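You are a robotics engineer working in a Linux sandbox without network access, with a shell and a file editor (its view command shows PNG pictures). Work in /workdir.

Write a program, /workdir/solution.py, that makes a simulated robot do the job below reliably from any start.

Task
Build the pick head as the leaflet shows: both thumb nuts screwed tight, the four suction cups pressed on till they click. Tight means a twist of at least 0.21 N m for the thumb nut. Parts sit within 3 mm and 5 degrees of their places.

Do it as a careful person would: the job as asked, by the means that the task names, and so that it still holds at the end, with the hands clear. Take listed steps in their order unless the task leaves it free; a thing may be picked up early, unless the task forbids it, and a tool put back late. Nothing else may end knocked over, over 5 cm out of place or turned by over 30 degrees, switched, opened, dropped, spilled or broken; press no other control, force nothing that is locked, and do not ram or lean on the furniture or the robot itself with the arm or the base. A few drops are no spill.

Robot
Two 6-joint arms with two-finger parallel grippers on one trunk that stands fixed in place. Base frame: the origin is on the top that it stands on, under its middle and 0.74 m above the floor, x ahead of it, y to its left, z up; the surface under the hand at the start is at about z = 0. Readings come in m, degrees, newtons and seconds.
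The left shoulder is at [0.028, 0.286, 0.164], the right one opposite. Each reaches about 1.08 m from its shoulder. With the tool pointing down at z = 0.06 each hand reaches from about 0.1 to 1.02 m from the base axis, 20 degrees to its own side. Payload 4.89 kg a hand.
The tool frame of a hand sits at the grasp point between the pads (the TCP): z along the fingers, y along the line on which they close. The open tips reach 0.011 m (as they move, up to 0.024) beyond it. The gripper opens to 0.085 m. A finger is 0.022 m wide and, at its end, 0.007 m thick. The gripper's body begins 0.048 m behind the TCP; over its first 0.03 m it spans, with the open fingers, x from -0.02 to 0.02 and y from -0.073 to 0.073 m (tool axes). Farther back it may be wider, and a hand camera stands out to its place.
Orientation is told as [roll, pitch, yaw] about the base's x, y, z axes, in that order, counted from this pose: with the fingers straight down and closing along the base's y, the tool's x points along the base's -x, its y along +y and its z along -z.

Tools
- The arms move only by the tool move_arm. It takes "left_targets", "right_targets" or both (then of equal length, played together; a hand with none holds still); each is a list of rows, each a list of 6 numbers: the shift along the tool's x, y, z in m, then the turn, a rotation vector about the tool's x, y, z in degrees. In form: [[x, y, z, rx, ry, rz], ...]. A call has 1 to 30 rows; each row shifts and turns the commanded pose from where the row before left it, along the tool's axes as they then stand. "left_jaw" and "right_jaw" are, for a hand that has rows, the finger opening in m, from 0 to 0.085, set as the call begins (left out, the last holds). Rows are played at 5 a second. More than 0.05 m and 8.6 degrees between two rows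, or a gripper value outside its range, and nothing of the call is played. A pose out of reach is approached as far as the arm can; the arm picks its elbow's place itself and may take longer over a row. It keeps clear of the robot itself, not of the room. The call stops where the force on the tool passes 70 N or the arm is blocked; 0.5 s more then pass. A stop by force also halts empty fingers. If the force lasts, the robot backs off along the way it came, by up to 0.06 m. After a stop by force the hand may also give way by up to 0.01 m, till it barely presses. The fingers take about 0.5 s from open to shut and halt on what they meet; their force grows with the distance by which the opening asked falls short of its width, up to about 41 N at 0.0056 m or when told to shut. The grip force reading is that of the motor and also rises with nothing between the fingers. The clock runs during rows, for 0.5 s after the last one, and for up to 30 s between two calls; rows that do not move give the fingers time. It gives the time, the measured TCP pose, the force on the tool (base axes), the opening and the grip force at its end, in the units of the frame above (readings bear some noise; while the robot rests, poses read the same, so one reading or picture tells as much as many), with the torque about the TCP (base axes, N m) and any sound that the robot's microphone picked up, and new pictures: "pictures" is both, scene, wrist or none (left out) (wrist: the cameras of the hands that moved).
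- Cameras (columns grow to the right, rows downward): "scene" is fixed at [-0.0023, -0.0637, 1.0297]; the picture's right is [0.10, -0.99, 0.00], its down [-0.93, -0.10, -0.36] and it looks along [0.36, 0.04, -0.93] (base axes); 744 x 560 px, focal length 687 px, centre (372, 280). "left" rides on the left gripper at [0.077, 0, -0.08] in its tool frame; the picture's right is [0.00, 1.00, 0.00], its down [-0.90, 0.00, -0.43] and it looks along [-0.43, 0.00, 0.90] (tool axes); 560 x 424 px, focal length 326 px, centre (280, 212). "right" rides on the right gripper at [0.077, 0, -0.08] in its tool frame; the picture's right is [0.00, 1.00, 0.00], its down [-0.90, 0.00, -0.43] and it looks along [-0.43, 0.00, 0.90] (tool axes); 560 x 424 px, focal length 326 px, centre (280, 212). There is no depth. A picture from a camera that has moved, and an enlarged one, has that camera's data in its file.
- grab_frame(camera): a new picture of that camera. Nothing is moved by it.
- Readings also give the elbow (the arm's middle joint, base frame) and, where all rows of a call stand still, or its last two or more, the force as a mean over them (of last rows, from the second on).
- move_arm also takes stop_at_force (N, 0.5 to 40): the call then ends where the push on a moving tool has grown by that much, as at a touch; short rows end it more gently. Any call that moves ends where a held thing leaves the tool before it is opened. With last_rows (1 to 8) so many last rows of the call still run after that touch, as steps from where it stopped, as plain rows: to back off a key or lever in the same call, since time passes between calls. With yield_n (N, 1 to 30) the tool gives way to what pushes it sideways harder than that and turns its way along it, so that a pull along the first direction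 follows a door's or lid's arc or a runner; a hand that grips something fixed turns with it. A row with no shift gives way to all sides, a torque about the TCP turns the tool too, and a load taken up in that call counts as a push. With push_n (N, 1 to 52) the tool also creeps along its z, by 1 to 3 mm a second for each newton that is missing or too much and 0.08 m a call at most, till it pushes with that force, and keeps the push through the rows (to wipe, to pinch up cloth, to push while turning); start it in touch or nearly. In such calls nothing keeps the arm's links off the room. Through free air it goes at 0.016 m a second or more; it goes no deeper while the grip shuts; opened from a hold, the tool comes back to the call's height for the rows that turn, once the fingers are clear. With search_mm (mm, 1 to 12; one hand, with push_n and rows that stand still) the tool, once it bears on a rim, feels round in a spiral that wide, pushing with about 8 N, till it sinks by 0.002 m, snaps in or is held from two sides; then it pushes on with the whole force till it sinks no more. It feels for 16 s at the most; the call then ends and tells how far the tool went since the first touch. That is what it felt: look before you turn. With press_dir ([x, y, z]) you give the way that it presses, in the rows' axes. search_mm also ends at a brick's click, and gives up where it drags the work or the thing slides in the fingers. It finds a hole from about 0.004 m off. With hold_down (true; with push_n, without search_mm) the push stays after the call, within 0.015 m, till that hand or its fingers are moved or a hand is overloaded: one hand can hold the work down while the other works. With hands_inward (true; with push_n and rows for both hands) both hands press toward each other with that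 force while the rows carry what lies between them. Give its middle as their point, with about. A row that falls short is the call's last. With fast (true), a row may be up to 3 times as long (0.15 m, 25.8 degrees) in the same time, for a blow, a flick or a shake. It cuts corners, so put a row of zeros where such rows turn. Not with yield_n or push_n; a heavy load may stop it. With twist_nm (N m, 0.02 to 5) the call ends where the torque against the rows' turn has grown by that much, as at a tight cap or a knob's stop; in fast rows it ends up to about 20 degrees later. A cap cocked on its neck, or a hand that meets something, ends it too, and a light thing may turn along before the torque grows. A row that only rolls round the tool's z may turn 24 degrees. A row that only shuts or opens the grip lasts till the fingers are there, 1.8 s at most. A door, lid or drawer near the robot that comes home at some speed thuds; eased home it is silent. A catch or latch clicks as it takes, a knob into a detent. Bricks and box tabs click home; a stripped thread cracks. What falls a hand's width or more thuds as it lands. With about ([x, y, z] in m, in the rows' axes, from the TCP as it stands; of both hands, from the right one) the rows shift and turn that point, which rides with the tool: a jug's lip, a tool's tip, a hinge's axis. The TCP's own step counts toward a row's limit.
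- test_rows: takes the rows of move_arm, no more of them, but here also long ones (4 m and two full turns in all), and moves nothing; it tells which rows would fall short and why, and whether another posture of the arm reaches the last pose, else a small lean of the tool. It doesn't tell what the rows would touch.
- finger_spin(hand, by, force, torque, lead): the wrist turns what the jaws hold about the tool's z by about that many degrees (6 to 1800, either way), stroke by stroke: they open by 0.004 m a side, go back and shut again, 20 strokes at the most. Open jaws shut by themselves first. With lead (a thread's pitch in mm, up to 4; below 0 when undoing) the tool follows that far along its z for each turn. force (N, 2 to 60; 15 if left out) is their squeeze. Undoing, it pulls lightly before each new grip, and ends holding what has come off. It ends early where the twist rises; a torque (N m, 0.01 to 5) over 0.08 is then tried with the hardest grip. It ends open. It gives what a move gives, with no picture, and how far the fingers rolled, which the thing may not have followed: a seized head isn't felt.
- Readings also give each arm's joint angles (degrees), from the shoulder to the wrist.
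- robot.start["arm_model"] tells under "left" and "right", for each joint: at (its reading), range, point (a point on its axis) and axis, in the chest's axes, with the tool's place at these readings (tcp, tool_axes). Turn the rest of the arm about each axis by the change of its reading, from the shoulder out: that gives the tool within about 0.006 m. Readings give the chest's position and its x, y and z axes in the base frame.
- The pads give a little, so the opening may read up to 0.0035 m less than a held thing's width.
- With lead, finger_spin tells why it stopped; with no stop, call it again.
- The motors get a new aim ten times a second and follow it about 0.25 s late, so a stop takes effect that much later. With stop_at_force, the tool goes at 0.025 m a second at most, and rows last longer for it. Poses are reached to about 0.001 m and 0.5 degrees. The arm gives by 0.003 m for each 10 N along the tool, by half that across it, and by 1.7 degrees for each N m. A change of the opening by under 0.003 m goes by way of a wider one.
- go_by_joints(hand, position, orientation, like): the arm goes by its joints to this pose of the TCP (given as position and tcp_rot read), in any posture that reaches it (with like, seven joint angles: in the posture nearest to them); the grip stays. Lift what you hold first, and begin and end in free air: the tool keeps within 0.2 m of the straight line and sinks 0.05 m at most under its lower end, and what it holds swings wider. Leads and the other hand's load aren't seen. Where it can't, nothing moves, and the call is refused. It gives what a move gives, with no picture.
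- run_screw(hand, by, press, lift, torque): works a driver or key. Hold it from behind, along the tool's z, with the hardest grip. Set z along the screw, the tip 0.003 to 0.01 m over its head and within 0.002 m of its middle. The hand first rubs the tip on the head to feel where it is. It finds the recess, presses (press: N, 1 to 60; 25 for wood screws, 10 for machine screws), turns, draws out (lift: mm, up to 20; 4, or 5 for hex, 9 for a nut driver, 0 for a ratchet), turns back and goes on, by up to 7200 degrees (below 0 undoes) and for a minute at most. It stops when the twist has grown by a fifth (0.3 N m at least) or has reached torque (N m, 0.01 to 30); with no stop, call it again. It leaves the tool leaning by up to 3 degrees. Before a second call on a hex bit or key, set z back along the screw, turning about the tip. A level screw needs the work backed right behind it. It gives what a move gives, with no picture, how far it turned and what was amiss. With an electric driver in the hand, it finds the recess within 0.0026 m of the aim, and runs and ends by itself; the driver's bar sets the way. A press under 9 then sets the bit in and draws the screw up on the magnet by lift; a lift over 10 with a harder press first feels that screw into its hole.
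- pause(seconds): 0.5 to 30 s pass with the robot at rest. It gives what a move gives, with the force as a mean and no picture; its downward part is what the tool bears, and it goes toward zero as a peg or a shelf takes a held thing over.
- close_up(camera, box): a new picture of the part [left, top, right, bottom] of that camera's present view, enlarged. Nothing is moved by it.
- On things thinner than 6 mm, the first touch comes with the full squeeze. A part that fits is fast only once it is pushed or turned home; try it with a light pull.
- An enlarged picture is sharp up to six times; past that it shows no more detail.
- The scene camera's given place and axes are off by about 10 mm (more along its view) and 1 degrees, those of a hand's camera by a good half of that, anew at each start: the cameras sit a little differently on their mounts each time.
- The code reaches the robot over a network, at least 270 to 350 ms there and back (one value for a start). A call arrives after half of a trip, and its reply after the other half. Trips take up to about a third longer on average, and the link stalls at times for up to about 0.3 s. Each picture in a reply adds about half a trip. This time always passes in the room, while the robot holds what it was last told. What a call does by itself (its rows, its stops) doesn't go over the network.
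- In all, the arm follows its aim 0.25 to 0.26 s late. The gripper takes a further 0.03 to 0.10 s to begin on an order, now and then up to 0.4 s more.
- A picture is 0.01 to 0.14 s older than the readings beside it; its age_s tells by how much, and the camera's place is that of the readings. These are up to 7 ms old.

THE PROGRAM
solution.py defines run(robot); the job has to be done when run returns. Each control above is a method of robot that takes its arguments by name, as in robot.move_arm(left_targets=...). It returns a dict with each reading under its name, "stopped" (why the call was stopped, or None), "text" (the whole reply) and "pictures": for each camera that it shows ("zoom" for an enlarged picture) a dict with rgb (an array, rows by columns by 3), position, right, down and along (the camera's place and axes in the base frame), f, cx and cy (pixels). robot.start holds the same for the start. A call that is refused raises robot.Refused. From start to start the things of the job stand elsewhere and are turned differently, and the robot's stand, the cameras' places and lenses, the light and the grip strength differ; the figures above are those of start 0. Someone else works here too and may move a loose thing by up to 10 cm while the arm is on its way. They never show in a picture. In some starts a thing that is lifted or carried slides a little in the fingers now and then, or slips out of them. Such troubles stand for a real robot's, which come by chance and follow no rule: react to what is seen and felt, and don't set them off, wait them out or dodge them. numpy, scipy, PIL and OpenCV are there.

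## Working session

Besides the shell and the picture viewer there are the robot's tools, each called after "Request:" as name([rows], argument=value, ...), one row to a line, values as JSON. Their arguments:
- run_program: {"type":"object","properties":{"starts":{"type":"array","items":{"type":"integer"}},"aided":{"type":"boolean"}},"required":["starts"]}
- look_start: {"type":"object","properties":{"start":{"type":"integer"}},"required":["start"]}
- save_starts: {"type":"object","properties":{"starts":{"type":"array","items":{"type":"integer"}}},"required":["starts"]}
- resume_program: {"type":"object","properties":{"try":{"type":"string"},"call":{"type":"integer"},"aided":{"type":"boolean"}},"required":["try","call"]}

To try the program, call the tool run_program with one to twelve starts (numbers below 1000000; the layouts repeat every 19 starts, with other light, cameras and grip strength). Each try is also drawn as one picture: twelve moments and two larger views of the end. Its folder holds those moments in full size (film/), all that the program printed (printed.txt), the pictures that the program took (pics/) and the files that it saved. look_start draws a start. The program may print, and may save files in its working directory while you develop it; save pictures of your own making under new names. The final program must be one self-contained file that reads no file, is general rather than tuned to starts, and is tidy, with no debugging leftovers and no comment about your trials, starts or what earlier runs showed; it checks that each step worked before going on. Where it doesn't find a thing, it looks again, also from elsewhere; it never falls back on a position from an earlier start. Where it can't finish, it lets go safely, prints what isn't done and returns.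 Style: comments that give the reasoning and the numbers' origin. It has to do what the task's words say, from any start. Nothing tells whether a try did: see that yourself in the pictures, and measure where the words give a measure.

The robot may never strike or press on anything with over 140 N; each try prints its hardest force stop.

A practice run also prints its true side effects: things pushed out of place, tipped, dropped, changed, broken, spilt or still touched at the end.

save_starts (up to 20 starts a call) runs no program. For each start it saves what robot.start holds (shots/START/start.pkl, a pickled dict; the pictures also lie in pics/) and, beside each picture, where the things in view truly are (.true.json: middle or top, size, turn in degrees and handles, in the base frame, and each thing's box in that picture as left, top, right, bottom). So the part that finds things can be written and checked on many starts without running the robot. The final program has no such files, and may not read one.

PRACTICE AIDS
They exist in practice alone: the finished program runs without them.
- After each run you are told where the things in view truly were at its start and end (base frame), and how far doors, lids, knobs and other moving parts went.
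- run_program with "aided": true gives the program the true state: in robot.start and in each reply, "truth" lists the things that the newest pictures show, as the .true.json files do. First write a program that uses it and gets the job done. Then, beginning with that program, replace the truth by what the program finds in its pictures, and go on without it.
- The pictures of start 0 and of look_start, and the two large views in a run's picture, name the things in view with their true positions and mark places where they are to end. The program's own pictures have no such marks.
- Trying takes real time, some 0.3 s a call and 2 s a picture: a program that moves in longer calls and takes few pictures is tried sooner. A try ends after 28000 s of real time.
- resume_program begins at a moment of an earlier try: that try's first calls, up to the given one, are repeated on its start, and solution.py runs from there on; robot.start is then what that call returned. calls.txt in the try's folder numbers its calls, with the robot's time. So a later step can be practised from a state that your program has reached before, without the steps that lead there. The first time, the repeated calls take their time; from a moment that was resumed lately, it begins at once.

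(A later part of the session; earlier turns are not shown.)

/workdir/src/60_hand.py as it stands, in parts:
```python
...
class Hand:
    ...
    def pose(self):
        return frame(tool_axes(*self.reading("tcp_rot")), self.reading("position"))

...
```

```bash
cd /workdir && cat > dev/lg.sh <<'E'
#!/bin/bash
# lg.sh run from to : condensed log
awk -v a=${2:-0} -v b=${3:-99999} '{t=substr($0,2,7)+0} t>=a && t<=b' runs/$1/log.txt | grep -v -E "${4:-XXXX}" | sed -E 's/  +/ /g; s/move_arm //; s/stop_at_force/saf/; s/^\[ ?([0-9]+)\.[0-9] c[0-9]+\]/\1/; s/the commanded pose.*//' | cut -c1-${W:-170}
E
chmod +x dev/lg.sh; dev/lg.sh 016_start23 100 1700 "guess|track_body|g/pick|spot_parts|recover|review|move_arm|approach/|#[0-9]+ search|pick/confirm|spot " | cut -c1-120 | grep -v -E "^[0-9]+ (insert|examine)"
```

```text
126 #1 survey/confirm rack [244.7 249.4 16. ] t0.0 d[-0.3 -0.6 0. ] [ 0. 0. -0.] L0.99
126 #2 survey/confirm board [ 245. -239.8 8. ] t0.0 d[-0. 0.2 -0. ] [0. 0. 0.2] L0.94
126 #3 survey/spot_plate plate [368.8 41.9 18. ] t0.0 d[ 1.3 -0.6 -0. ] [-0. -0. -1.4] L0.95
126 #4 survey/spot_plate plate [368.7 41.7 16.9] t0.3 d[ 1.2 -0.8 -1.1] [-0.2 0.3 -1.3] L0.95
151 record stem [363.9 296.9 9.2] t97.5 err [-0.1 -0.1 1.2] true tilt 98
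151 pick bush [350.8 247.1 13.4] t0.0 left [351. 247. 37.] lean0 jaw34 f0 w22 gf0
173 setback: DROP guide bush
195 record bush [352.9 214.7 8.9] t77.2 err [-0.1 -0.3 -0.1] true tilt 77
195 pick bush [169.9 287.6 13.4] t0.0 right [170. 288. 37.] lean0 jaw34 f3 w22 gf0
235 #15 check_seat/sight_on_body bush [230.1 59.7 31.4] t0.4 d[ 0.1 0.1 -0. ] [-0.3 0.3 -0. ] L0.94
235 record bush [230.1 59.7 31.4] t0.4 err [ 0.1 0.7 -0.6] true tilt 0
235 pick bush [148. 11.8 13.5] t0.0 right [148. 12. 37.] lean0 jaw34 f2 w22 gf0
254 setback: DROP guide bush
282 record bush [152. 30.6 9.2] t76.9 err [-0. -0.4 0.2] true tilt 77
282 pick bush [211.8 367.8 13.4] t0.0 right [214. 364. 39.] lean15 jaw34 f19 w22 gf2
316 #23 check_seat/sight_on_body bush [229.6 23.4 31.2] t0.5 d[-0. 0. -0.2] [-0.3 -0.3 -0. ] L0.99
316 record bush [229.6 23.4 31.2] t0.5 err [-0.4 0.4 -0.8] true tilt 0
316 pick bush [152. 30.6 9.2] t76.9 right [149. 47. 29.] lean17 jaw34 f20 w22 gf4
335 setback: DROP guide bush
365 record bush [151.6 -58.7 9.7] t77.3 err [-0.4 0.3 0.7] true tilt 77
365 pick bush [151.6 -58.7 9.7] t77.3 right [148. -48. 32.] lean15 jaw34 f6 w22 gf4
388 set_down
411 #32 g/examine bush [322.7 1. 9.2] t77.3 d[ 1.1 0.6 -1.9] [ 0.4 0.9 -3.2] L0.80
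411 record bush [322.7 1. 9.2] t77.3 err [-0.3 0. 0.2] true tilt 77
411 pick bush [322.7 1. 9.2] t77.3 right [315. 16. 29.] lean17 jaw34 f16 w22 gf4
441 #39 check_seat/sight_on_body bush [229.3 -12.6 31.6] t0.1 d[0. 0.1 0.2] [-0.1 -0.1 -0. ] L0.95
441 record bush [229.3 -12.6 31.6] t0.1 err [-0.7 0.4 -0.4] true tilt 0
441 pick bush [352.9 214.7 8.9] t77.2 right [356. 209. 32.] lean15 jaw29 f18 w22 gf12
470 setback: DROP guide bush
493 record bush [332.2 176.3 13.9] t180.0 err [ 0.2 0.3 -0.1] true tilt 180
493 pick bush [332.2 176.3 13.9] t180.0 right [335. 157. 36.] lean45 jaw26 f47 w14 gf27
517 set_down
546 #51 g/examine bush [319.1 -0.5 9.2] t77.4 d[-0.4 -0.4 -2.2] [0.7 0.2 0.4] L0.82
546 record bush [319.1 -0.5 9.2] t77.4 err [0.1 0.5 0.2] true tilt 77
546 pick bush [319.1 -0.5 9.2] t77.4 right [311. 14. 29.] lean17 jaw34 f20 w22 gf4
579 #58 check_seat/sight_on_body bush [229.2 -49. 31.5] t0.1 d[-0. -0.1 0. ] [-0. 0. -0.] L0.97
579 record bush [229.2 -49. 31.5] t0.1 err [-0.8 -0. -0.5] true tilt 0
579 pick stem [138.6 101.2 29.3] t0.0 right [139. 101. 55.] lean0 jaw24 f7 w12 gf2
598 setback: DROP nozzle stem
624 record stem [122.3 115.5 8.8] t99.5 err [ 0.3 0.5 -0.2] true tilt 98
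624 pick stem [319.6 206.6 29.3] t0.0 right [320. 207. 55.] lean0 jaw24 f2 w12 gf2
653 #67 check_seat/sight_on_body stem [229.6 59.2 50.2] t0.2 d[-0.2 -0.1 1. ] [ 0.1 0.2 -0. ] L0.78
653 record stem [229.6 59.2 50.2] t0.2 err [-0.4 0.2 1.2] true tilt 0
653 pick stem [343. 401.8 29.3] t0.0 left [343. 402. 55.] lean0 jaw24 f2 w12 gf2
678 setback: DROP nozzle stem
693 record stem [343.2 399.8 29.3] t0.0 err [ 0.2 -0.2 0.3] true tilt 0
693 pick stem [343.2 399.8 29.3] t0.0 left [343. 400. 55.] lean0 jaw24 f2 w12 gf2
721 #75 check_seat/sight_on_body stem [230.3 23. 49.1] t0.2 d[ 0.3 0.1 -0.1] [-0.1 0.2 0. ] L0.69
721 record stem [230.3 23. 49.1] t0.2 err [-0.7 0. 0.1] true tilt 0
721 pick stem [363.7 296.7 9.2] t97.5 left [390. 309. 28.] lean38 jaw24 f34 w12 gf19
737 setback: the fingers didn't get the nozzle stem
762 record stem [362.5 282.2 8.9] t97.7 err [-0.5 0.2 0.9] true tilt 98
762 pick stem [362.5 282.2 8.9] t97.7 left [379. 304. 29.] lean38 jaw24 f33 w12 gf18
793 #85 check_seat/sight_on_body stem [230. -12.9 50. ] t0.3 d[0.1 0.3 0.8] [ 0.2 0.2 -0. ] L0.89
793 record stem [230.1 -13. 50.5] t0.3 err [0.1 0. 1.5] true tilt 0
793 pick stem [122.3 115.5 8.8] t99.5 left [115. 126. 27.] lean5 jaw24 f12 w12 gf10
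817 setback: DROP nozzle stem
840 record stem [ 299.7 -193.2 11.6] t108.1 err [-0.3 -0.2 -0.4] true tilt 108
840 pick stem [ 299.7 -193.2 11.6] t108.1 left [ 315. -195. 28.] lean3 jaw24 f12 w12 gf10
863 set_down
882 #94 g/examine stem [ 399.8 -259.5 9.6] t98.0 d[ 0.1 -0.4 -1. ] [-0. 0. 0.2] L0.59
882 record stem [ 399.8 -259.5 9.6] t98.0 err [-0.2 -0.5 0.6] true tilt 98
882 pick stem [ 399.8 -259.5 9.6] t98.0 right [ 427. -259. 29.] lean38 jaw24 f33 w12 gf18
938 #100 check_seat/sight_on_body stem [229.3 -48.7 49.5] t0.0 d[-0. 0.2 0.3] [-0. -0. -0.] L0.61
938 record stem [229.3 -48.7 49.5] t0.0 err [-0.7 0.3 0.5] true tilt 0
938 pick plate [368.5 42.1 16.9] t0.3 right [369. 42. 31.] lean0 jaw42 f0 w30 gf0
959 setback: DROP keeper plate
974 record plate [229.9 4.5 52.5] t0.4 err [-0.1 0.5 -0.5] true tilt 0
974 pick nut [ 116.7 -232.8 7. ] t0.0 left [ 117. -233. 26.] lean0 jaw40 f2 w28 gf2
1018 #116 check_seat/sight_on_body nut [229.4 -94.9 71. ] t0.3 d[ 0.1 -0.1 0. ] [ 0.3 -0.1 -0. ] L0.82
1018 record nut [229.4 -94.9 71.1] t0.3 err [0.4 0.1 0.1] true tilt 0
1018 pick nut [ 64.7 -278.2 7. ] t0.0 left [ 72. -273. 28.] lean30 jaw40 f23 w28 gf10
1036 setback: DROP thumb nut
1055 record nut [ 89.3 -182.7 7. ] t0.0 err [ 0.3 -0.7 -0. ] true tilt 180
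1055 pick nut [ 89.3 -182.7 7. ] t0.0 left [ 89. -183. 26.] lean0 jaw40 f6 w28 gf2
1062 setback: the thumb nut needs another grip
1078 pick nut [ 89.1 -182. 7. ] t180.0 left [ 93. -175. 28.] lean30 jaw40 f32 w28 gf18
1096 set_down
1125 #128 g/examine nut [318.4 1.3 14.4] t89.6 d[-2.2 1.3 -1. ] [-0.3 0.4 -0.1] L0.68
1125 record nut [318.4 1.3 14.4] t89.6 err [-0.6 0.3 0.4] true tilt 90
1125 pick nut [318.4 1.3 14.4] t89.6 left [313. -8. 29.] lean30 jaw40 f15 w28 gf2
1154 #134 check_seat/sight_on_body nut [229.8 105. 71.3] t0.1 d[ 0.1 -0.1 0.3] [ 0. -0. -0.] L0.77
1154 record nut [229.8 105.1 71.3] t0.0 err [-0.2 0.1 0.3] true tilt 0
1154 pick cup [ 313.5 -108.4 8.9] t0.0 left [ 314. -108. 27.] lean0 jaw30 f5 w18 gf4
1180 #139 check_seat/sight_on_body cup [229. -48.6 80.4] t0.7 d[-0.4 0.3 -0.5] [ 0.1 -0.7 -0. ] L0.81
1180 record cup [229. -48.6 80.4] t0.7 err [-0. -0.6 -0.6] true tilt 0
1180 pick cup [ 145. -118.3 8.9] t0.0 left [ 145. -118. 27.] lean0 jaw30 f5 w18 gf4
1205 #145 check_seat/sight_on_body cup [229.3 -12.9 81. ] t0.5 d[-0. -0.2 0.1] [ 0.4 -0.4 -0. ] L0.80
1205 record cup [229.3 -12.9 81. ] t0.5 err [-0.7 0.1 0. ] true tilt 0
1205 pick cup [ 109.3 -162.8 8.9] t0.0 left [ 109. -163. 27.] lean0 jaw30 f10 w18 gf4
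1222 setback: DROP suction cup
1246 pick cup [ 371.4 -149.6 8.9] t0.0 left [ 371. -150. 27.] lean0 jaw30 f5 w18 gf4
1273 #154 check_seat/sight_on_body cup [229.4 22.3 81.7] t0.5 d[ 0.1 -0.4 0.8] [ 0.4 -0.3 -0. ] L0.78
1273 record cup [229.4 22.3 81.7] t0.5 err [-0.6 0.3 0.7] true tilt 0
1273 search_all
1393 search_all
1489 search_all
1585 record cup [229.3 -48.3 81.4] t1.0 err [ 0.3 -0.3 0.4] true tilt 0
1585 pick cup [229.3 -48.3 81.4] t1.0 left [229. -48. 96.] lean1 jaw22 f13 w18 gf1
1610 setback: DROP suction cup
1622 record cup [100.6 29.5 8.9] t0.0 err [ 1.6 -1.5 0.9] true tilt 86
1622 pick cup [100.6 29.5 8.9] t0.0 left [102. 34. 28.] lean15 jaw30 f26 w18 gf7
1629 setback: there is no clear way for the left arm
1649 pick cup [99.4 30.1 8.9] t0.0 left [107. 38. 29.] lean30 jaw30 f21 w18 gf11
1657 setback: a suction cup isn't where it was
1684 record cup [99.3 30.8 0.6] t39.5 err [ 0.3 -0.2 -7.4] true tilt 86
1684 pick cup [99.3 30.8 0.6] t39.5 left [100. 31. 28.] lean10 jaw30 f43 w18 gf20
1689 setback: the suction cup needs another grip
```

```bash
cd /workdir && dev/lg.sh 016_start26 720 900 "g/pick|spot_parts|recover"; dev/lg.sh 016_start26 900 1200 "g/pick|spot_parts|recover" | grep -c examine
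```

```text
720 r {'saf': 6} at [280.6 -27.5 78.7] [0.0, 0.0, -105.5] op11.6 F[0.1, 0.3, -0.2] T-0.01 head pan, tilt: [-4.4, 64.6]
722 r {'right_jaw': 0.024} at [280.7 -27.4 78.9] [0.1, 0.0, -105.5] op24.4 F[0.1, 0.2, -0.5] T0.03 head pan, tilt: [-4.4, 64.6]
724 r {} at [280. -25.8 144.6] [0.1, 0.1, -105.6] op24.4 F[-0.5, -0.1, -0.5] T-0.01 head pan, tilt: [-4.4, 64.6]
725 r {'right_jaw': 0.085} at [280.1 -25.7 144.2] [0.1, 0.0, -105.5] op85.3 F[-0.1, 0.2, -0.2] T-0.03 head pan, tilt: [-4.4, 64.6]
727 #68 track_body/confirm body [280. -45.3 35.5] t0.0 d[0. 0.1 0. ] [0. 0. 0.1] L0.89
727 #69 check_seat/sight_on_body stem [280.6 -27.5 50. ] t0.2 d[ 0.5 -0.2 0.8] [-0.2 0.1 -0. ] L0.72
727 record stem [280.6 -27.5 50. ] t0.2 err [0.6 0.5 1. ] true tilt 0
727 pick stem [419. 167.6 9.1] t99.8 right [408. 142. 28.] lean40 jaw24 f33 w12 gf18
727 r {'right_jaw': 0.085} at [406.4 141.1 94.3] [-0.1, 39.6, -114.5] op85.3 F[-0.2, 0.5, 1.6] T-0.01 head pan, tilt: [-4.4, 64.6]
731 #70 pick/confirm stem [420. 166.8 9.1] t99.8 d[ 2.3 -1.4 0. ] [-0. 0. -2.7] L0.54
731 r {'right_jaw': 0.024} at [407. 142.2 93.7] [-0.2, 39.7, -117.1] op24.1 F[-0.3, 0.9, 0.0] T0.01 head pan, tilt: [-4.4, 64.6]
735 r {'saf': 6} at [406.4 142.2 25.8] [-0.2, 39.7, -117.1] op24.1 F[-0.9, -0.2, -0.2] T-0.01 head pan, tilt: [-4.4, 64.6]
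739 r {'right_jaw': 0.0} at [406.5 142.1 25.6] [-0.2, 39.7, -117.1] op11.7 F[0.0, -0.5, 1.0] T0.03 head pan, tilt: [-4.4, 64.6]
740 r {} at [406.9 143. 93.1] [-0.2, 39.6, -117.1] op11.7 F[0.2, 0.2, -0.1] T-0.03 head pan, tilt: [-4.4, 64.6]
742 insert
742 r {} at [275.5 -79.1 141.6] [0.5, -59.9, -75.6] op11.7 F[0.5, -0.1, 0.5] T-0.03 head pan, tilt: [-4.4, 64.6]
748 #72 approach/measure_load stem [280.9 -99.3 116.6] t0.2 d[-0.1 -0. -0. ] [-0. 0.1 0. ] L0.09
748 guess 1 d[ 0. -0.1 -1.7] t0.2 L0.55
748 guess 13 d[ 0.3 -1.2 -1.6] t1.6 L0.63
748 #73 track_body/confirm body [280.3 -40.1 35.5] t0.0 d[0.4 5.2 0. ] [-0. -0. 0.1] L0.64
748 r {} at [275.8 -74.3 107.3] [0.4, -58.4, -75.1] op11.7 F[-0.1, -0.4, -0.8] T-0.01 head pan, tilt: [-4.4, 64.6]
751 r {'saf': 6} at [276. -73. 101.5] [0.6, -58.5, -75.3] op11.7 F[0.5, 0.6, 2.0] T0.0 head pan, tilt: [-4.4, 64.6] stopped in row 3 (right hand): the force on the tool c
752 r {'saf': 12} at [274.6 -73.7 101.3] [0.8, -58.8, -75.6] op11.7 F[0.5, 0.1, 0.4] T-0.01 head pan, tilt: [-4.4, 64.6] stopped in row 3 (right hand): the force on the t
754 r {'push_n': 12, 'search_mm': 3} at [277.7 -74.7 98.7] [0.4, -58.5, -75.8] op11.7 F[0.9, 1.4, 7.0] T0.0 the right tool went since the first touch: [0.0023, -0.0012, -
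771 setback: the nozzle stem didn't go in
771 r {'saf': 6} at [277.2 -75.4 140.5] [0.4, -58.5, -75.3] op11.7 F[-0.2, 0.2, -0.7] T0.0 head pan, tilt: [-4.4, 64.6]
774 insert
774 r {} at [274.9 -73.8 145.6] [0.4, -58.5, -75.3] op11.7 F[0.5, 0.8, 0.0] T-0.02 head pan, tilt: [-4.4, 64.6]
776 #74 approach/measure_load stem [280.6 -94.6 118.3] t0.1 d[ 0.1 0. -0.1] [ 0.1 -0. -0. ] L0.37
776 guess 1 d[0. 0.1 3. ] t0.1 L0.60
776 guess 13 d[-0.1 0.7 2.9] t1.2 L0.62
776 #75 track_body/confirm body [280.7 -43.4 35.5] t0.0 d[ 0.4 -3.3 0. ] [-0. -0. 0.1] L0.72
776 r {} at [273.8 -77.1 103.6] [0.4, -58.5, -75.3] op11.7 F[0.7, -0.9, -0.6] T-0.04 head pan, tilt: [-4.4, 64.6]
779 r {'saf': 6} at [275.1 -76.4 77.7] [0.2, -58.8, -75.1] op11.7 F[-0.1, -2.7, 1.0] T-0.07 head pan, tilt: [-4.4, 64.6]
781 r {'right_jaw': 0.024} at [275.2 -75.4 77.6] [0.5, -58.3, -75.4] op24.2 F[-0.4, -1.5, -0.1] T0.0 head pan, tilt: [-4.4, 64.6]
782 r {} at [274.8 -75.4 145. ] [0.5, -58.2, -75.2] op24.2 F[0.2, -0.8, 0.0] T0.0 head pan, tilt: [-4.4, 64.6]
784 r {'right_jaw': 0.085} at [274.9 -75.4 144.6] [0.4, -58.4, -75.2] op85.1 F[0.1, 0.1, 0.4] T0.01 head pan, tilt: [-4.4, 64.6]
785 #76 track_body/confirm body [280.6 -43.2 35.5] t0.0 d[-0.1 0.2 0. ] [-0. -0. -0.1] L0.73
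785 #77 check_seat/sight_on_body stem [280.2 -97.6 50.1] t0.3 d[-0.3 -0.2 0.9] [ 0.3 -0.1 -0. ] L0.54
785 record stem [280.2 -97.6 50.1] t0.3 err [0.2 1.4 1.1] true tilt 0
785 pick stem [197.2 206. 8.8] t98.0 right [224. 207. 28.] lean38 jaw24 f37 w12 gf18
785 r {'right_jaw': 0.085} at [223.9 204.5 93. ] [0.1, 38.2, 1.4] op85.1 F[-0.3, 0.4, 0.3] T-0.02 head pan, tilt: [-4.4, 64.6]
793 #78 pick/confirm stem [197.3 206. 8.8] t98.0 d[ 0.1 -0.1 0. ] [ 0. -0. 0.1] L0.55
793 r {'right_jaw': 0.024} at [224.6 205.5 94.2] [0.1, 38.2, 1.4] op24.4 F[-0.6, -0.4, -0.2] T-0.02 head pan, tilt: [-4.4, 64.6]
796 r {'saf': 6} at [225.4 207.1 28.1] [0.1, 38.2, 1.4] op24.4 F[0.7, 0.7, 0.6] T0.04 head pan, tilt: [-4.4, 64.6]
800 r {'right_jaw': 0.0} at [225.4 207.2 28.3] [0.1, 38.2, 1.4] op11.7 F[0.0, 0.2, 0.5] T0.0 head pan, tilt: [-4.4, 64.6]
802 r {} at [225.6 207.3 92.5] [0.1, 38.2, 1.4] op0.0 F[0.0, -1.0, -0.3] T-0.02 head pan, tilt: [-4.4, 64.6]
803 r {} at [225.7 207.3 92.7] [0.5, 38.1, 1.7] op0.0 F[-0.6, 0.8, -0.2] T0.01 head pan, tilt: [-4.4, 64.6] stopped in row 2 (right hand): the held thing left the tool; 
804 setback: the right arm stopped: stopped in row 2 (right hand): the held thing left the tool; 
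804 r {'right_jaw': 0.008} at [226.1 207.2 92.3] [0.4, 38.1, 1.6] op8.0 F[0.0, 0.2, -0.4] T0.0 head pan, tilt: [-4.4, 64.6]
805 r {} at [226.2 207. 93.6] [0.4, 38.1, 1.6] op8.0 F[0.1, 0.2, -0.2] T0.0 head pan, tilt: [-4.4, 64.6]
806 review [198. 207. 73.]
806 r {'right_jaw': 0.085} at [153.5 183.6 211.6] [-0.1, 0.7, 30.1] op85.2 F[1.4, -0.2, 0.8] T0.04 head pan, tilt: [-4.4, 64.6]
809 r {'right_jaw': 0.085} at [172.6 250.7 211.8] [-0.2, 0.6, -60.0] op85.2 F[0.8, -0.2, -0.2] T0.0 head pan, tilt: [-4.4, 64.6]
813 r {'right_jaw': 0.085} at [223. 163.3 211. ] [-0.2, 0.6, 119.9] op85.2 F[0.3, 0.6, -0.5] T-0.02 head pan, tilt: [-4.4, 64.6]
820 examine [187. 208. 8.]
820 r {'right_jaw': 0.085} at [201.3 193.5 116.7] [0.0, -4.3, 135.0] op85.2 F[-0.5, -0.8, -0.7] T0.0 head pan, tilt: [-4.4, 64.6]
824 r {'right_jaw': 0.085} at [201.9 222.9 115.9] [0.0, -4.6, -135.2] op85.2 F[0.3, 1.1, -0.3] T-0.02 head pan, tilt: [-4.4, 64.6]
829 #80 search stem [184.2 205.8 13.6] t117.8 L0.31
829 examine [265. 139. 40.]
829 r {'right_jaw': 0.085} at [279. 154.8 148.1] [0.0, -4.6, -135.2] op85.2 F[-0.4, 0.0, -0.3] T-0.02 head pan, tilt: [-4.4, 64.6]
835 r {'right_jaw': 0.085} at [280.4 122.2 148.2] [0.1, -4.3, 135.2] op85.2 F[0.0, 0.4, -0.3] T-0.02 head pan, tilt: [-4.4, 64.6]
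840 #81 search stem [268.6 136.6 26.4] t149.3 L0.33
840 examine [265. 220. 40.]
840 r {'right_jaw': 0.085} at [280.6 202.3 148.4] [0.0, -4.4, 134.8] op85.2 F[0.9, -0.5, -0.4] T0.01 head pan, tilt: [-4.4, 64.6]
849 r {'right_jaw': 0.085} at [280.5 235.1 147.6] [-0.2, -4.6, -134.8] op85.2 F[-0.3, -1.0, 0.6] T-0.01 head pan, tilt: [-4.4, 64.6]
854 #82 search stem [267.6 220.6 23.1] t155.4 L0.33
854 examine [265. 262. 40.]
854 r {'right_jaw': 0.085} at [280.7 278.3 147.7] [-0.2, -4.6, -134.8] op85.2 F[-0.5, 0.0, 0.2] T0.0 head pan, tilt: [-4.4, 64.6]
862 r {'right_jaw': 0.085} at [280.2 246.1 148.4] [-0.1, -4.5, 134.9] op85.2 F[-0.6, 0.3, 0.3] T-0.01 head pan, tilt: [-4.4, 64.6]
867 #83 search stem [268.6 262.4 26. ] t148.8 L0.33
867 examine [265. 181. 40.]
867 r {'right_jaw': 0.085} at [283.3 168.7 149.8] [0.1, -4.3, 150.0] op85.2 F[-1.2, -0.8, -0.3] T-0.01 head pan, tilt: [-4.4, 64.6]
875 r {'right_jaw': 0.085} at [254.7 162. 148. ] [0.1, -4.3, 60.0] op85.2 F[-0.1, -0.4, -0.4] T-0.02 head pan, tilt: [-4.4, 64.6]
879 #84 search stem [270. 179.9 24.4] t150.7 L0.33
879 search_all
879 r {'right_jaw': 0.085} at [295.7 167.2 315.4] [0.1, 25.3, 0.0] op85.2 F[0.6, -0.5, 0.1] T0.0 head pan, tilt: [-4.4, 64.6]
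890 r {'right_jaw': 0.085} at [444. 11.1 313.2] [0.1, 25.6, 44.8] op85.2 F[0.1, -0.5, -0.3] T0.02 head pan, tilt: [-4.4, 64.6]
893 r {'right_jaw': 0.085} at [ 309.3 -316.6 313.4] [0.0, 25.5, 30.2] op85.2 F[-0.3, -0.1, 0.9] T0.02 head pan, tilt: [-4.4, 64.6]
897 r {'right_jaw': 0.085} at [ 477.7 -403.3 314. ] [0.4, 25.6, 60.2] op85.2 F[-0.7, -0.4, 0.5] T-0.04 head pan, tilt: [-4.4, 64.6]
10
```

```bash
cd /workdir && ls src dev runs && wc -l src/*.py && cat src/10_base.py src/20_shapes.py
```

```text
dev:
bench0.pkl
bench1.pkl
bench10.pkl
bench11.pkl
bench3.pkl
bench4.pkl
build.sh
cal0.npy
ed.py
ev.py
fix0.pkl
fix1.pkl
fix10.pkl
fix11.pkl
fix16.pkl
fix17.pkl
fix18.pkl
fix2.pkl
fix3.pkl
fix4.pkl
fix7.pkl
geo.py
lg.sh
lib0.py
lib1.py
lib2.py
loose0.pkl
loose1.pkl
loose10.pkl
loose11.pkl
loose16.pkl
loose17.pkl
loose18.pkl
loose2.pkl
loose3.pkl
loose4.pkl
loose7.pkl
mc.py
mont.py
mount0.pkl
off.py
rings.py
t1.py
t10.py
t11.py
t12.py
t13.py
t14.py
t14b.py
t15.py
t16.py
t17.py
t18.py
t19.py
t2.py
t20.py
t21.py
t22.py
t23.py
t24.py
t25.py
t3.py
t4.py
t5.py
t6.py
t7.py
t8.py
t9.py
tail_break.py
tail_drop.py
tail_log.py
tail_reach.py
tail_survey.py

runs:
002_start0
003_start0
004_start0
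005_start0
006_start0
007_start0
007_start4
007_start5
008_start0
008_start4
008_start5
009_start18
010_start0
010_start1
010_start10
010_start11
010_start16
010_start17
010_start2
010_start3
010_start4
010_start5
010_start7
010_start9
011_start1
011_start10
012_start1
012_start10
013_start1
013_start10
014_start0
014_start10
015_start0
015_start10
016_start23
016_start26

src:
10_base.py
20_shapes.py
30_arm.py
40_view.py
50_bench.py
60_hand.py
70_survey.py
80_plan.py
90_job.py
  125 src/10_base.py
  164 src/20_shapes.py
  153 src/30_arm.py
  318 src/40_view.py
  136 src/50_bench.py
  276 src/60_hand.py
  250 src/70_survey.py
  188 src/80_plan.py
  277 src/90_job.py
 1887 total
"""Builds the four-nozzle pick head in the leaflet's order.

Four guide bushes go into the body's bores, four stems into the bushes, the
keeper plate over stems and studs, two thumb nuts onto the studs (screwed
tight) and four suction cups onto the stems (pressed till they click).

Everything is found with the two hand cameras, by matching the edges of shape
models. The cameras are first calibrated on the body. Each part is looked at
just before it is gripped, measured in the fingers before it is fitted, and
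looked at again afterwards. Lengths are in metres, except in the shape tables
(millimetres); a pose is a 4 x 4 matrix in the base frame.
"""
import contextlib
import functools
import itertools
import math
import re
from dataclasses import dataclass, replace

import cv2
import numpy as np
from scipy import fft, linalg, ndimage
from scipy.spatial.transform import Rotation

MM = 0.001
X, Y, UP = np.eye(3)


class Setback(Exception):
    """One attempt went wrong; looking again and retrying may help."""


class OutOfReach(Setback):
    """An arm can't get where it was meant to."""


class GiveUp(Exception):
    """The job can't be carried on."""


# ------------------------------------------------------------------ geometry

def first(pair):
    return pair[0]


def unit(v):
    return v / np.maximum(np.linalg.norm(v, axis=-1, keepdims=True), 1e-12)


def frame(rotation=np.eye(3), place=(0, 0, 0)):
    pose = np.eye(4)
    pose[:3, :3], pose[:3, 3] = rotation, place
    return pose


def turn(axis, degrees):
    return Rotation.from_rotvec(unit(np.asarray(axis, float)) * math.radians(degrees)).as_matrix()


def rotvec(rotation):
    return Rotation.from_matrix(rotation).as_rotvec()


def align(a, b):
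    """The smallest rotation that takes direction a to direction b."""
    normal = np.cross(a, b)
    return turn(normal if normal.any() else np.cross(a, (0.6, 0.8, 0)), angle(a, b))


def angle(a, b):
    return math.degrees(math.acos(np.clip(unit(a) @ unit(b), -1, 1)))


def shifted(pose, shift):
    moved = pose.copy()
    moved[..., :3, 3] += shift
    return moved


def nudged(pose, step):
    """The pose moved by step = (shift, rotation vector about its own origin)."""
    return frame(Rotation.from_rotvec(step[3:]).as_matrix() @ pose[:3, :3], pose[:3, 3] + step[:3])


def difference(pose, reference):
    """The step that nudges the reference onto the pose."""
    return np.r_[pose[:3, 3] - reference[:3, 3], rotvec(pose[:3, :3] @ reference[:3, :3].T)]


def carry(pose, points):
    """Points given in a frame (or a stack of frames), in the frame's parent."""
    return np.asarray(points) @ np.swapaxes(pose[..., :3, :3], -1, -2) + (
        pose[:3, 3] if pose.ndim == 2 else pose[..., None, :3, 3])


def chain(a, b, radius, count):
    """Spheres (x, y, z, radius) from a to b; the ends may be stacks of points."""
    share = np.linspace(0, 1, count)[:, None]
    centres = np.asarray(a, float)[..., None, :] * (1 - share) + np.asarray(b, float)[..., None, :] * share
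    return np.concatenate([centres, np.full(centres.shape[:-1] + (1,), radius)], -1)


def carry_spheres(pose, spheres):
    centres = carry(pose, spheres[:, :3])
    return np.concatenate([centres, np.broadcast_to(spheres[:, 3:], centres.shape[:-1] + (1,))], -1)


def sphere_gap(a, b):
    """Smallest gap between two (stacks of) sets of spheres."""
    squares = ((a[..., :, None, :3] ** 2).sum(-1) + (b[..., None, :, :3] ** 2).sum(-1)
               - 2 * a[..., :3] @ np.swapaxes(b[..., :3], -1, -2))
    return (np.sqrt(abs(squares)) - a[..., :, None, 3] - b[..., None, :, 3]).min((-1, -2))


def grid(*axes):
    return np.array(list(itertools.product(*axes)), float)


def span(reach, step):
    """Values from -reach to reach, with 0 among them."""
    count = int(round(reach / step))
    return np.arange(-count, count + 1) * step


# -------------------------------------------------------------------- shapes
# Sizes were measured in enlarged pictures. A shape's origin is under its middle.
# An edge is a row of marks: each a point and a second one a little way along the edge.

def ring(radius, z, x=0.0, spacing=1.5):
    count = max(4, round(2 * math.pi * radius / spacing))
    at = np.linspace(0, 2 * math.pi, count, endpoint=False)[:, None] + [0, 0.02]
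    return np.stack([x + radius * np.cos(at), radius * np.sin(at), z + 0 * at], -1) * MM


def line(a, b, spacing=1.5):
    count = max(1, round(math.dist(a, b) / spacing))
    share = ((np.arange(count)[:, None] + [0.45, 0.55]) / count)[..., None]
    return (np.multiply(a, 1 - share) + np.multiply(b, share)) * MM


def rectangle(length, width, z):
    corners = [(x * length / 2, y * width / 2, z) for x, y in ((1, 1), (-1, 1), (-1, -1), (1, -1))]
    return np.vstack([line(corners[i - 1], corners[i], 5) for i in range(4)])


def box(length, width, bottom, top, x=0):
    return x, 0, length / 2, width / 2, 0, bottom, top


def cylinder(radius, bottom, top, x=0, y=0):
    return x, y, 0, 0, radius, bottom, top


class Shape:
    """A union of boxes and cylinders, with the edges that show from above."""

    def __init__(self, name, solids, edges=()):
        self.name, self.solids, self.marks = name, np.array(solids) * MM, np.vstack(edges) if edges else None
        x, y, half_length, half_width, radius, _, top = self.solids.T
        self.height, self.deck = top.max(), top[0]  # other things may stand on the first solid
        self.girth = (np.hypot(abs(x) + half_length, abs(y) + half_width) + radius).max()
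        self.radius = math.hypot(self.girth, self.height / 2)
        # Coarse spheres round the shape, for when it is carried.
        breadth = (half_width + radius).max()
        end = np.array([half_length.max(), 0, max(self.height / 2 - breadth / 2, 0)])
        self.spheres = chain(UP * self.height / 2 - end, UP * self.height / 2 + end, 1.15 * breadth, 11)

    def edges(self, eye):
        return self.marks

    def distance(self, points):
        x, y, half_length, half_width, radius, bottom, top = self.solids.T[..., None].astype(np.float32)
        px, py, pz = points.reshape(-1, 3).T.astype(np.float32, order="C")

        def outside(a, b):
            return np.sqrt(np.maximum(a, 0) ** 2 + np.maximum(b, 0) ** 2) + np.minimum(np.maximum(a, b), 0)

        sideways = outside(abs(px - x) - half_length, abs(py - y) - half_width) - radius
        return outside(sideways, np.maximum(bottom - pz, pz - top)).min(0).reshape(points.shape[:-1])

    def corners(self, margin=0.0):
        """For each solid, points that span it."""
        at = np.radians(np.arange(15, 360, 30))
        x, y, half_length, half_width, radius, bottom, top = self.solids.T[..., None]
        px = x + np.sign(np.cos(at)) * half_length + (radius + margin) * np.cos(at)
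        py = y + np.sign(np.sin(at)) * half_width + (radius + margin) * np.sin(at)
        return np.concatenate([np.stack([px, py, z + 0 * px], -1) for z in (bottom, top)], 1)


class Turned(Shape):
    """A part made by turning a profile (z, radius) about z; rings are further circular edges."""

    def __init__(self, name, profile, rings):
        steps = [(z0, z1, max(r0, r1)) for (z0, r0), (z1, r1) in itertools.pairwise(profile) if z1 > z0]
        super().__init__(name, [cylinder(r, z0, z1) for z0, z1, r in steps])
        self.profile = np.array(profile, float)
        self.shoulder = self.profile[self.profile[:, 1].argmax(), 0] * MM  # where it hangs when sunk in a hole
        self.rings = np.vstack([ring(r, z) for z, r in [*profile, *rings]])

    def edges(self, eye):
        """The edges hardly change with the eye's place, so they are kept per 3 degrees and 25 % of range."""
        toward = eye - UP * self.height / 2
        seen = self._edges_from(round(angle(toward, UP) / 3) * 3, round(math.log(np.linalg.norm(toward), 1.25)))
        return seen @ turn(UP, math.degrees(math.atan2(eye[1], eye[0]))).T

    @functools.cache
    def _edges_from(self, zenith, log_range):
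        eye = (turn(Y, zenith) @ UP * 1.25 ** log_range + UP * self.height / 2) / MM
        marks = [self.rings]
        for (z0, r0), (z1, r1) in itertools.pairwise(self.profile):
            # Each conical stretch has two outlines, where the sight lines graze it.
            cos = (r0 + (r1 - r0) * (eye[2] - z0) / (z1 - z0)) / max(eye[0], 1e-6) if z1 > z0 else 2
            if abs(cos) < 1:
                for sin in (math.sqrt(1 - cos ** 2), -math.sqrt(1 - cos ** 2)):
                    marks.append(line((r0 * cos, r0 * sin, z0), (r1 * cos, r1 * sin, z1)))
        marks = np.vstack(marks)
        start = marks[:, :1] / MM
        rays = start + unit(eye - start) * np.geomspace(0.5, 60, 40)[:, None]
        inside = np.hypot(rays[..., 0], rays[..., 1]) + 0.1 < np.interp(rays[..., 2], *self.profile.T, 0, 0)
        return marks[~inside.any(1)].astype(np.float32)


BORES, STUDS = (-54, -18, 18, 54), (-100, 100)  # along the body
BODY = Shape("body",
             [box(230, 50, 0, 36), box(230, 78, 0, 6), box(120, 78, 0, 26),  # block, foot, air fittings
              *(cylinder(r, 36, top, x) for x in STUDS for r, top in ((9, 49), (4, 71)))],
             [rectangle(230, 50, 36), *(ring(7, 36, x, 3) for x in BORES), *(ring(9, 49, x, 3) for x in STUDS),
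              *(line((-115, y, 6), (115, y, 6), 6) for y in (-39, 39))])
RACK = Shape("nozzle rack", [box(172, 96, 0, 32)], [rectangle(172, 96, 32)])
BOARD = Shape("peg board",  # its pegs may be along either side
              [box(172, 96, 0, 10), *(cylinder(2, 10, 16, x, y) for x in (-63, -21, 21, 63) for y in (-26, 26))],
              [rectangle(172, 96, 10)])
REST = Shape("plate rest", [box(164, 12, 0, 14), box(12, 50, 0, 14, -76), box(12, 50, 0, 14, 76)])
PLATE = Shape("keeper plate", [box(230, 30, 0, 8)],
              [rectangle(230, 30, 8), *(ring(6.5, 8, x, 3) for x in BORES), *(ring(4.5, 8, x, 3) for x in STUDS)])
BUSH = Turned("guide bush", [(0, 5.75), (1.5, 6.95), (18, 6.95), (18, 10.95), (26.9, 10.8)],
              [(27, 5.25), (26, 4.2), (0, 4.2)])
STEM = Turned("nozzle stem", [(0, 2.9), (1.3, 3.95), (25, 3.95), (25, 8.95), (28, 8.95), (28, 5.95), (51.6, 5.75),
                              (51.6, 2.35), (57.2, 2.35), (58.5, 1.6)], [(58.5, 0.8)])
NUT = Turned("thumb nut", [(0, 8.5), (4, 8.5), (4, 13.8), (14, 13.8)], [(14, 4.4), (0, 4.4)])
CUP = Turned("suction cup", [(0, 7.7), (8.6, 7.9), (10.3, 6.5), (12, 8.4), (14, 6.5), (17.8, 9.1)],
             [(14.6, 1), (0, 2.7)])


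@dataclass(eq=False)
class Thing:
    shape: Shape
    pose: np.ndarray

    @property
    def middle(self):
        return self.pose[:3, 3] + self.axis * (self.shape.height / 2)

    @property
    def axis(self):
        return self.pose[:3, 2]

    def local(self, points):
        return (points - self.pose[:3, 3]) @ self.pose[:3, :3]

    def distance(self, points):
        return self.shape.distance(self.local(points))

    def corners(self, margin=0.0):
        return carry(self.pose, self.shape.corners(margin))

    def flipped(self):
        return Thing(self.shape, self.pose @ frame(turn(X, 180), UP * self.shape.height))


@dataclass(frozen=True)
class Step:
    """One picture of the leaflet. Its heights are those of the part's bottom above the bench."""
    shape: Shape
    places: tuple  # along the body, in mm
    entry: float  # where the part first meets what it goes into or onto
    home: float  # where it comes to rest
    short: float  # let go this much higher it spares the fingertips and slides the rest; a cup is pushed past
    bands: tuple  # where it can be gripped, as (from, to, width) in mm; the first band serves to fit it
    lie: float = 90  # its tilt when it lies on its side, by its profile and its centre of mass


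STEPS = (Step(BUSH, BORES, entry=0.036, home=0.018, short=0.008, bands=((18, 27, 22), (2, 18, 14)), lie=78),
         Step(STEM, BORES, entry=0.045, home=0.020, short=0.004, bands=((28, 52, 12), (2, 25, 8)), lie=98),
         Step(PLATE, (0,), entry=0.0785, home=0.049, short=0.0, bands=((0, 8, 30),)),
         Step(NUT, STUDS, entry=0.071, home=0.064, short=0.0, bands=((4, 14, 27.6),)),
         Step(CUP, BORES, entry=0.0785, home=0.072, short=-0.002, bands=((0, 18, 18),), lie=86))
STEP_OF = {step.shape: step for step in STEPS}
```

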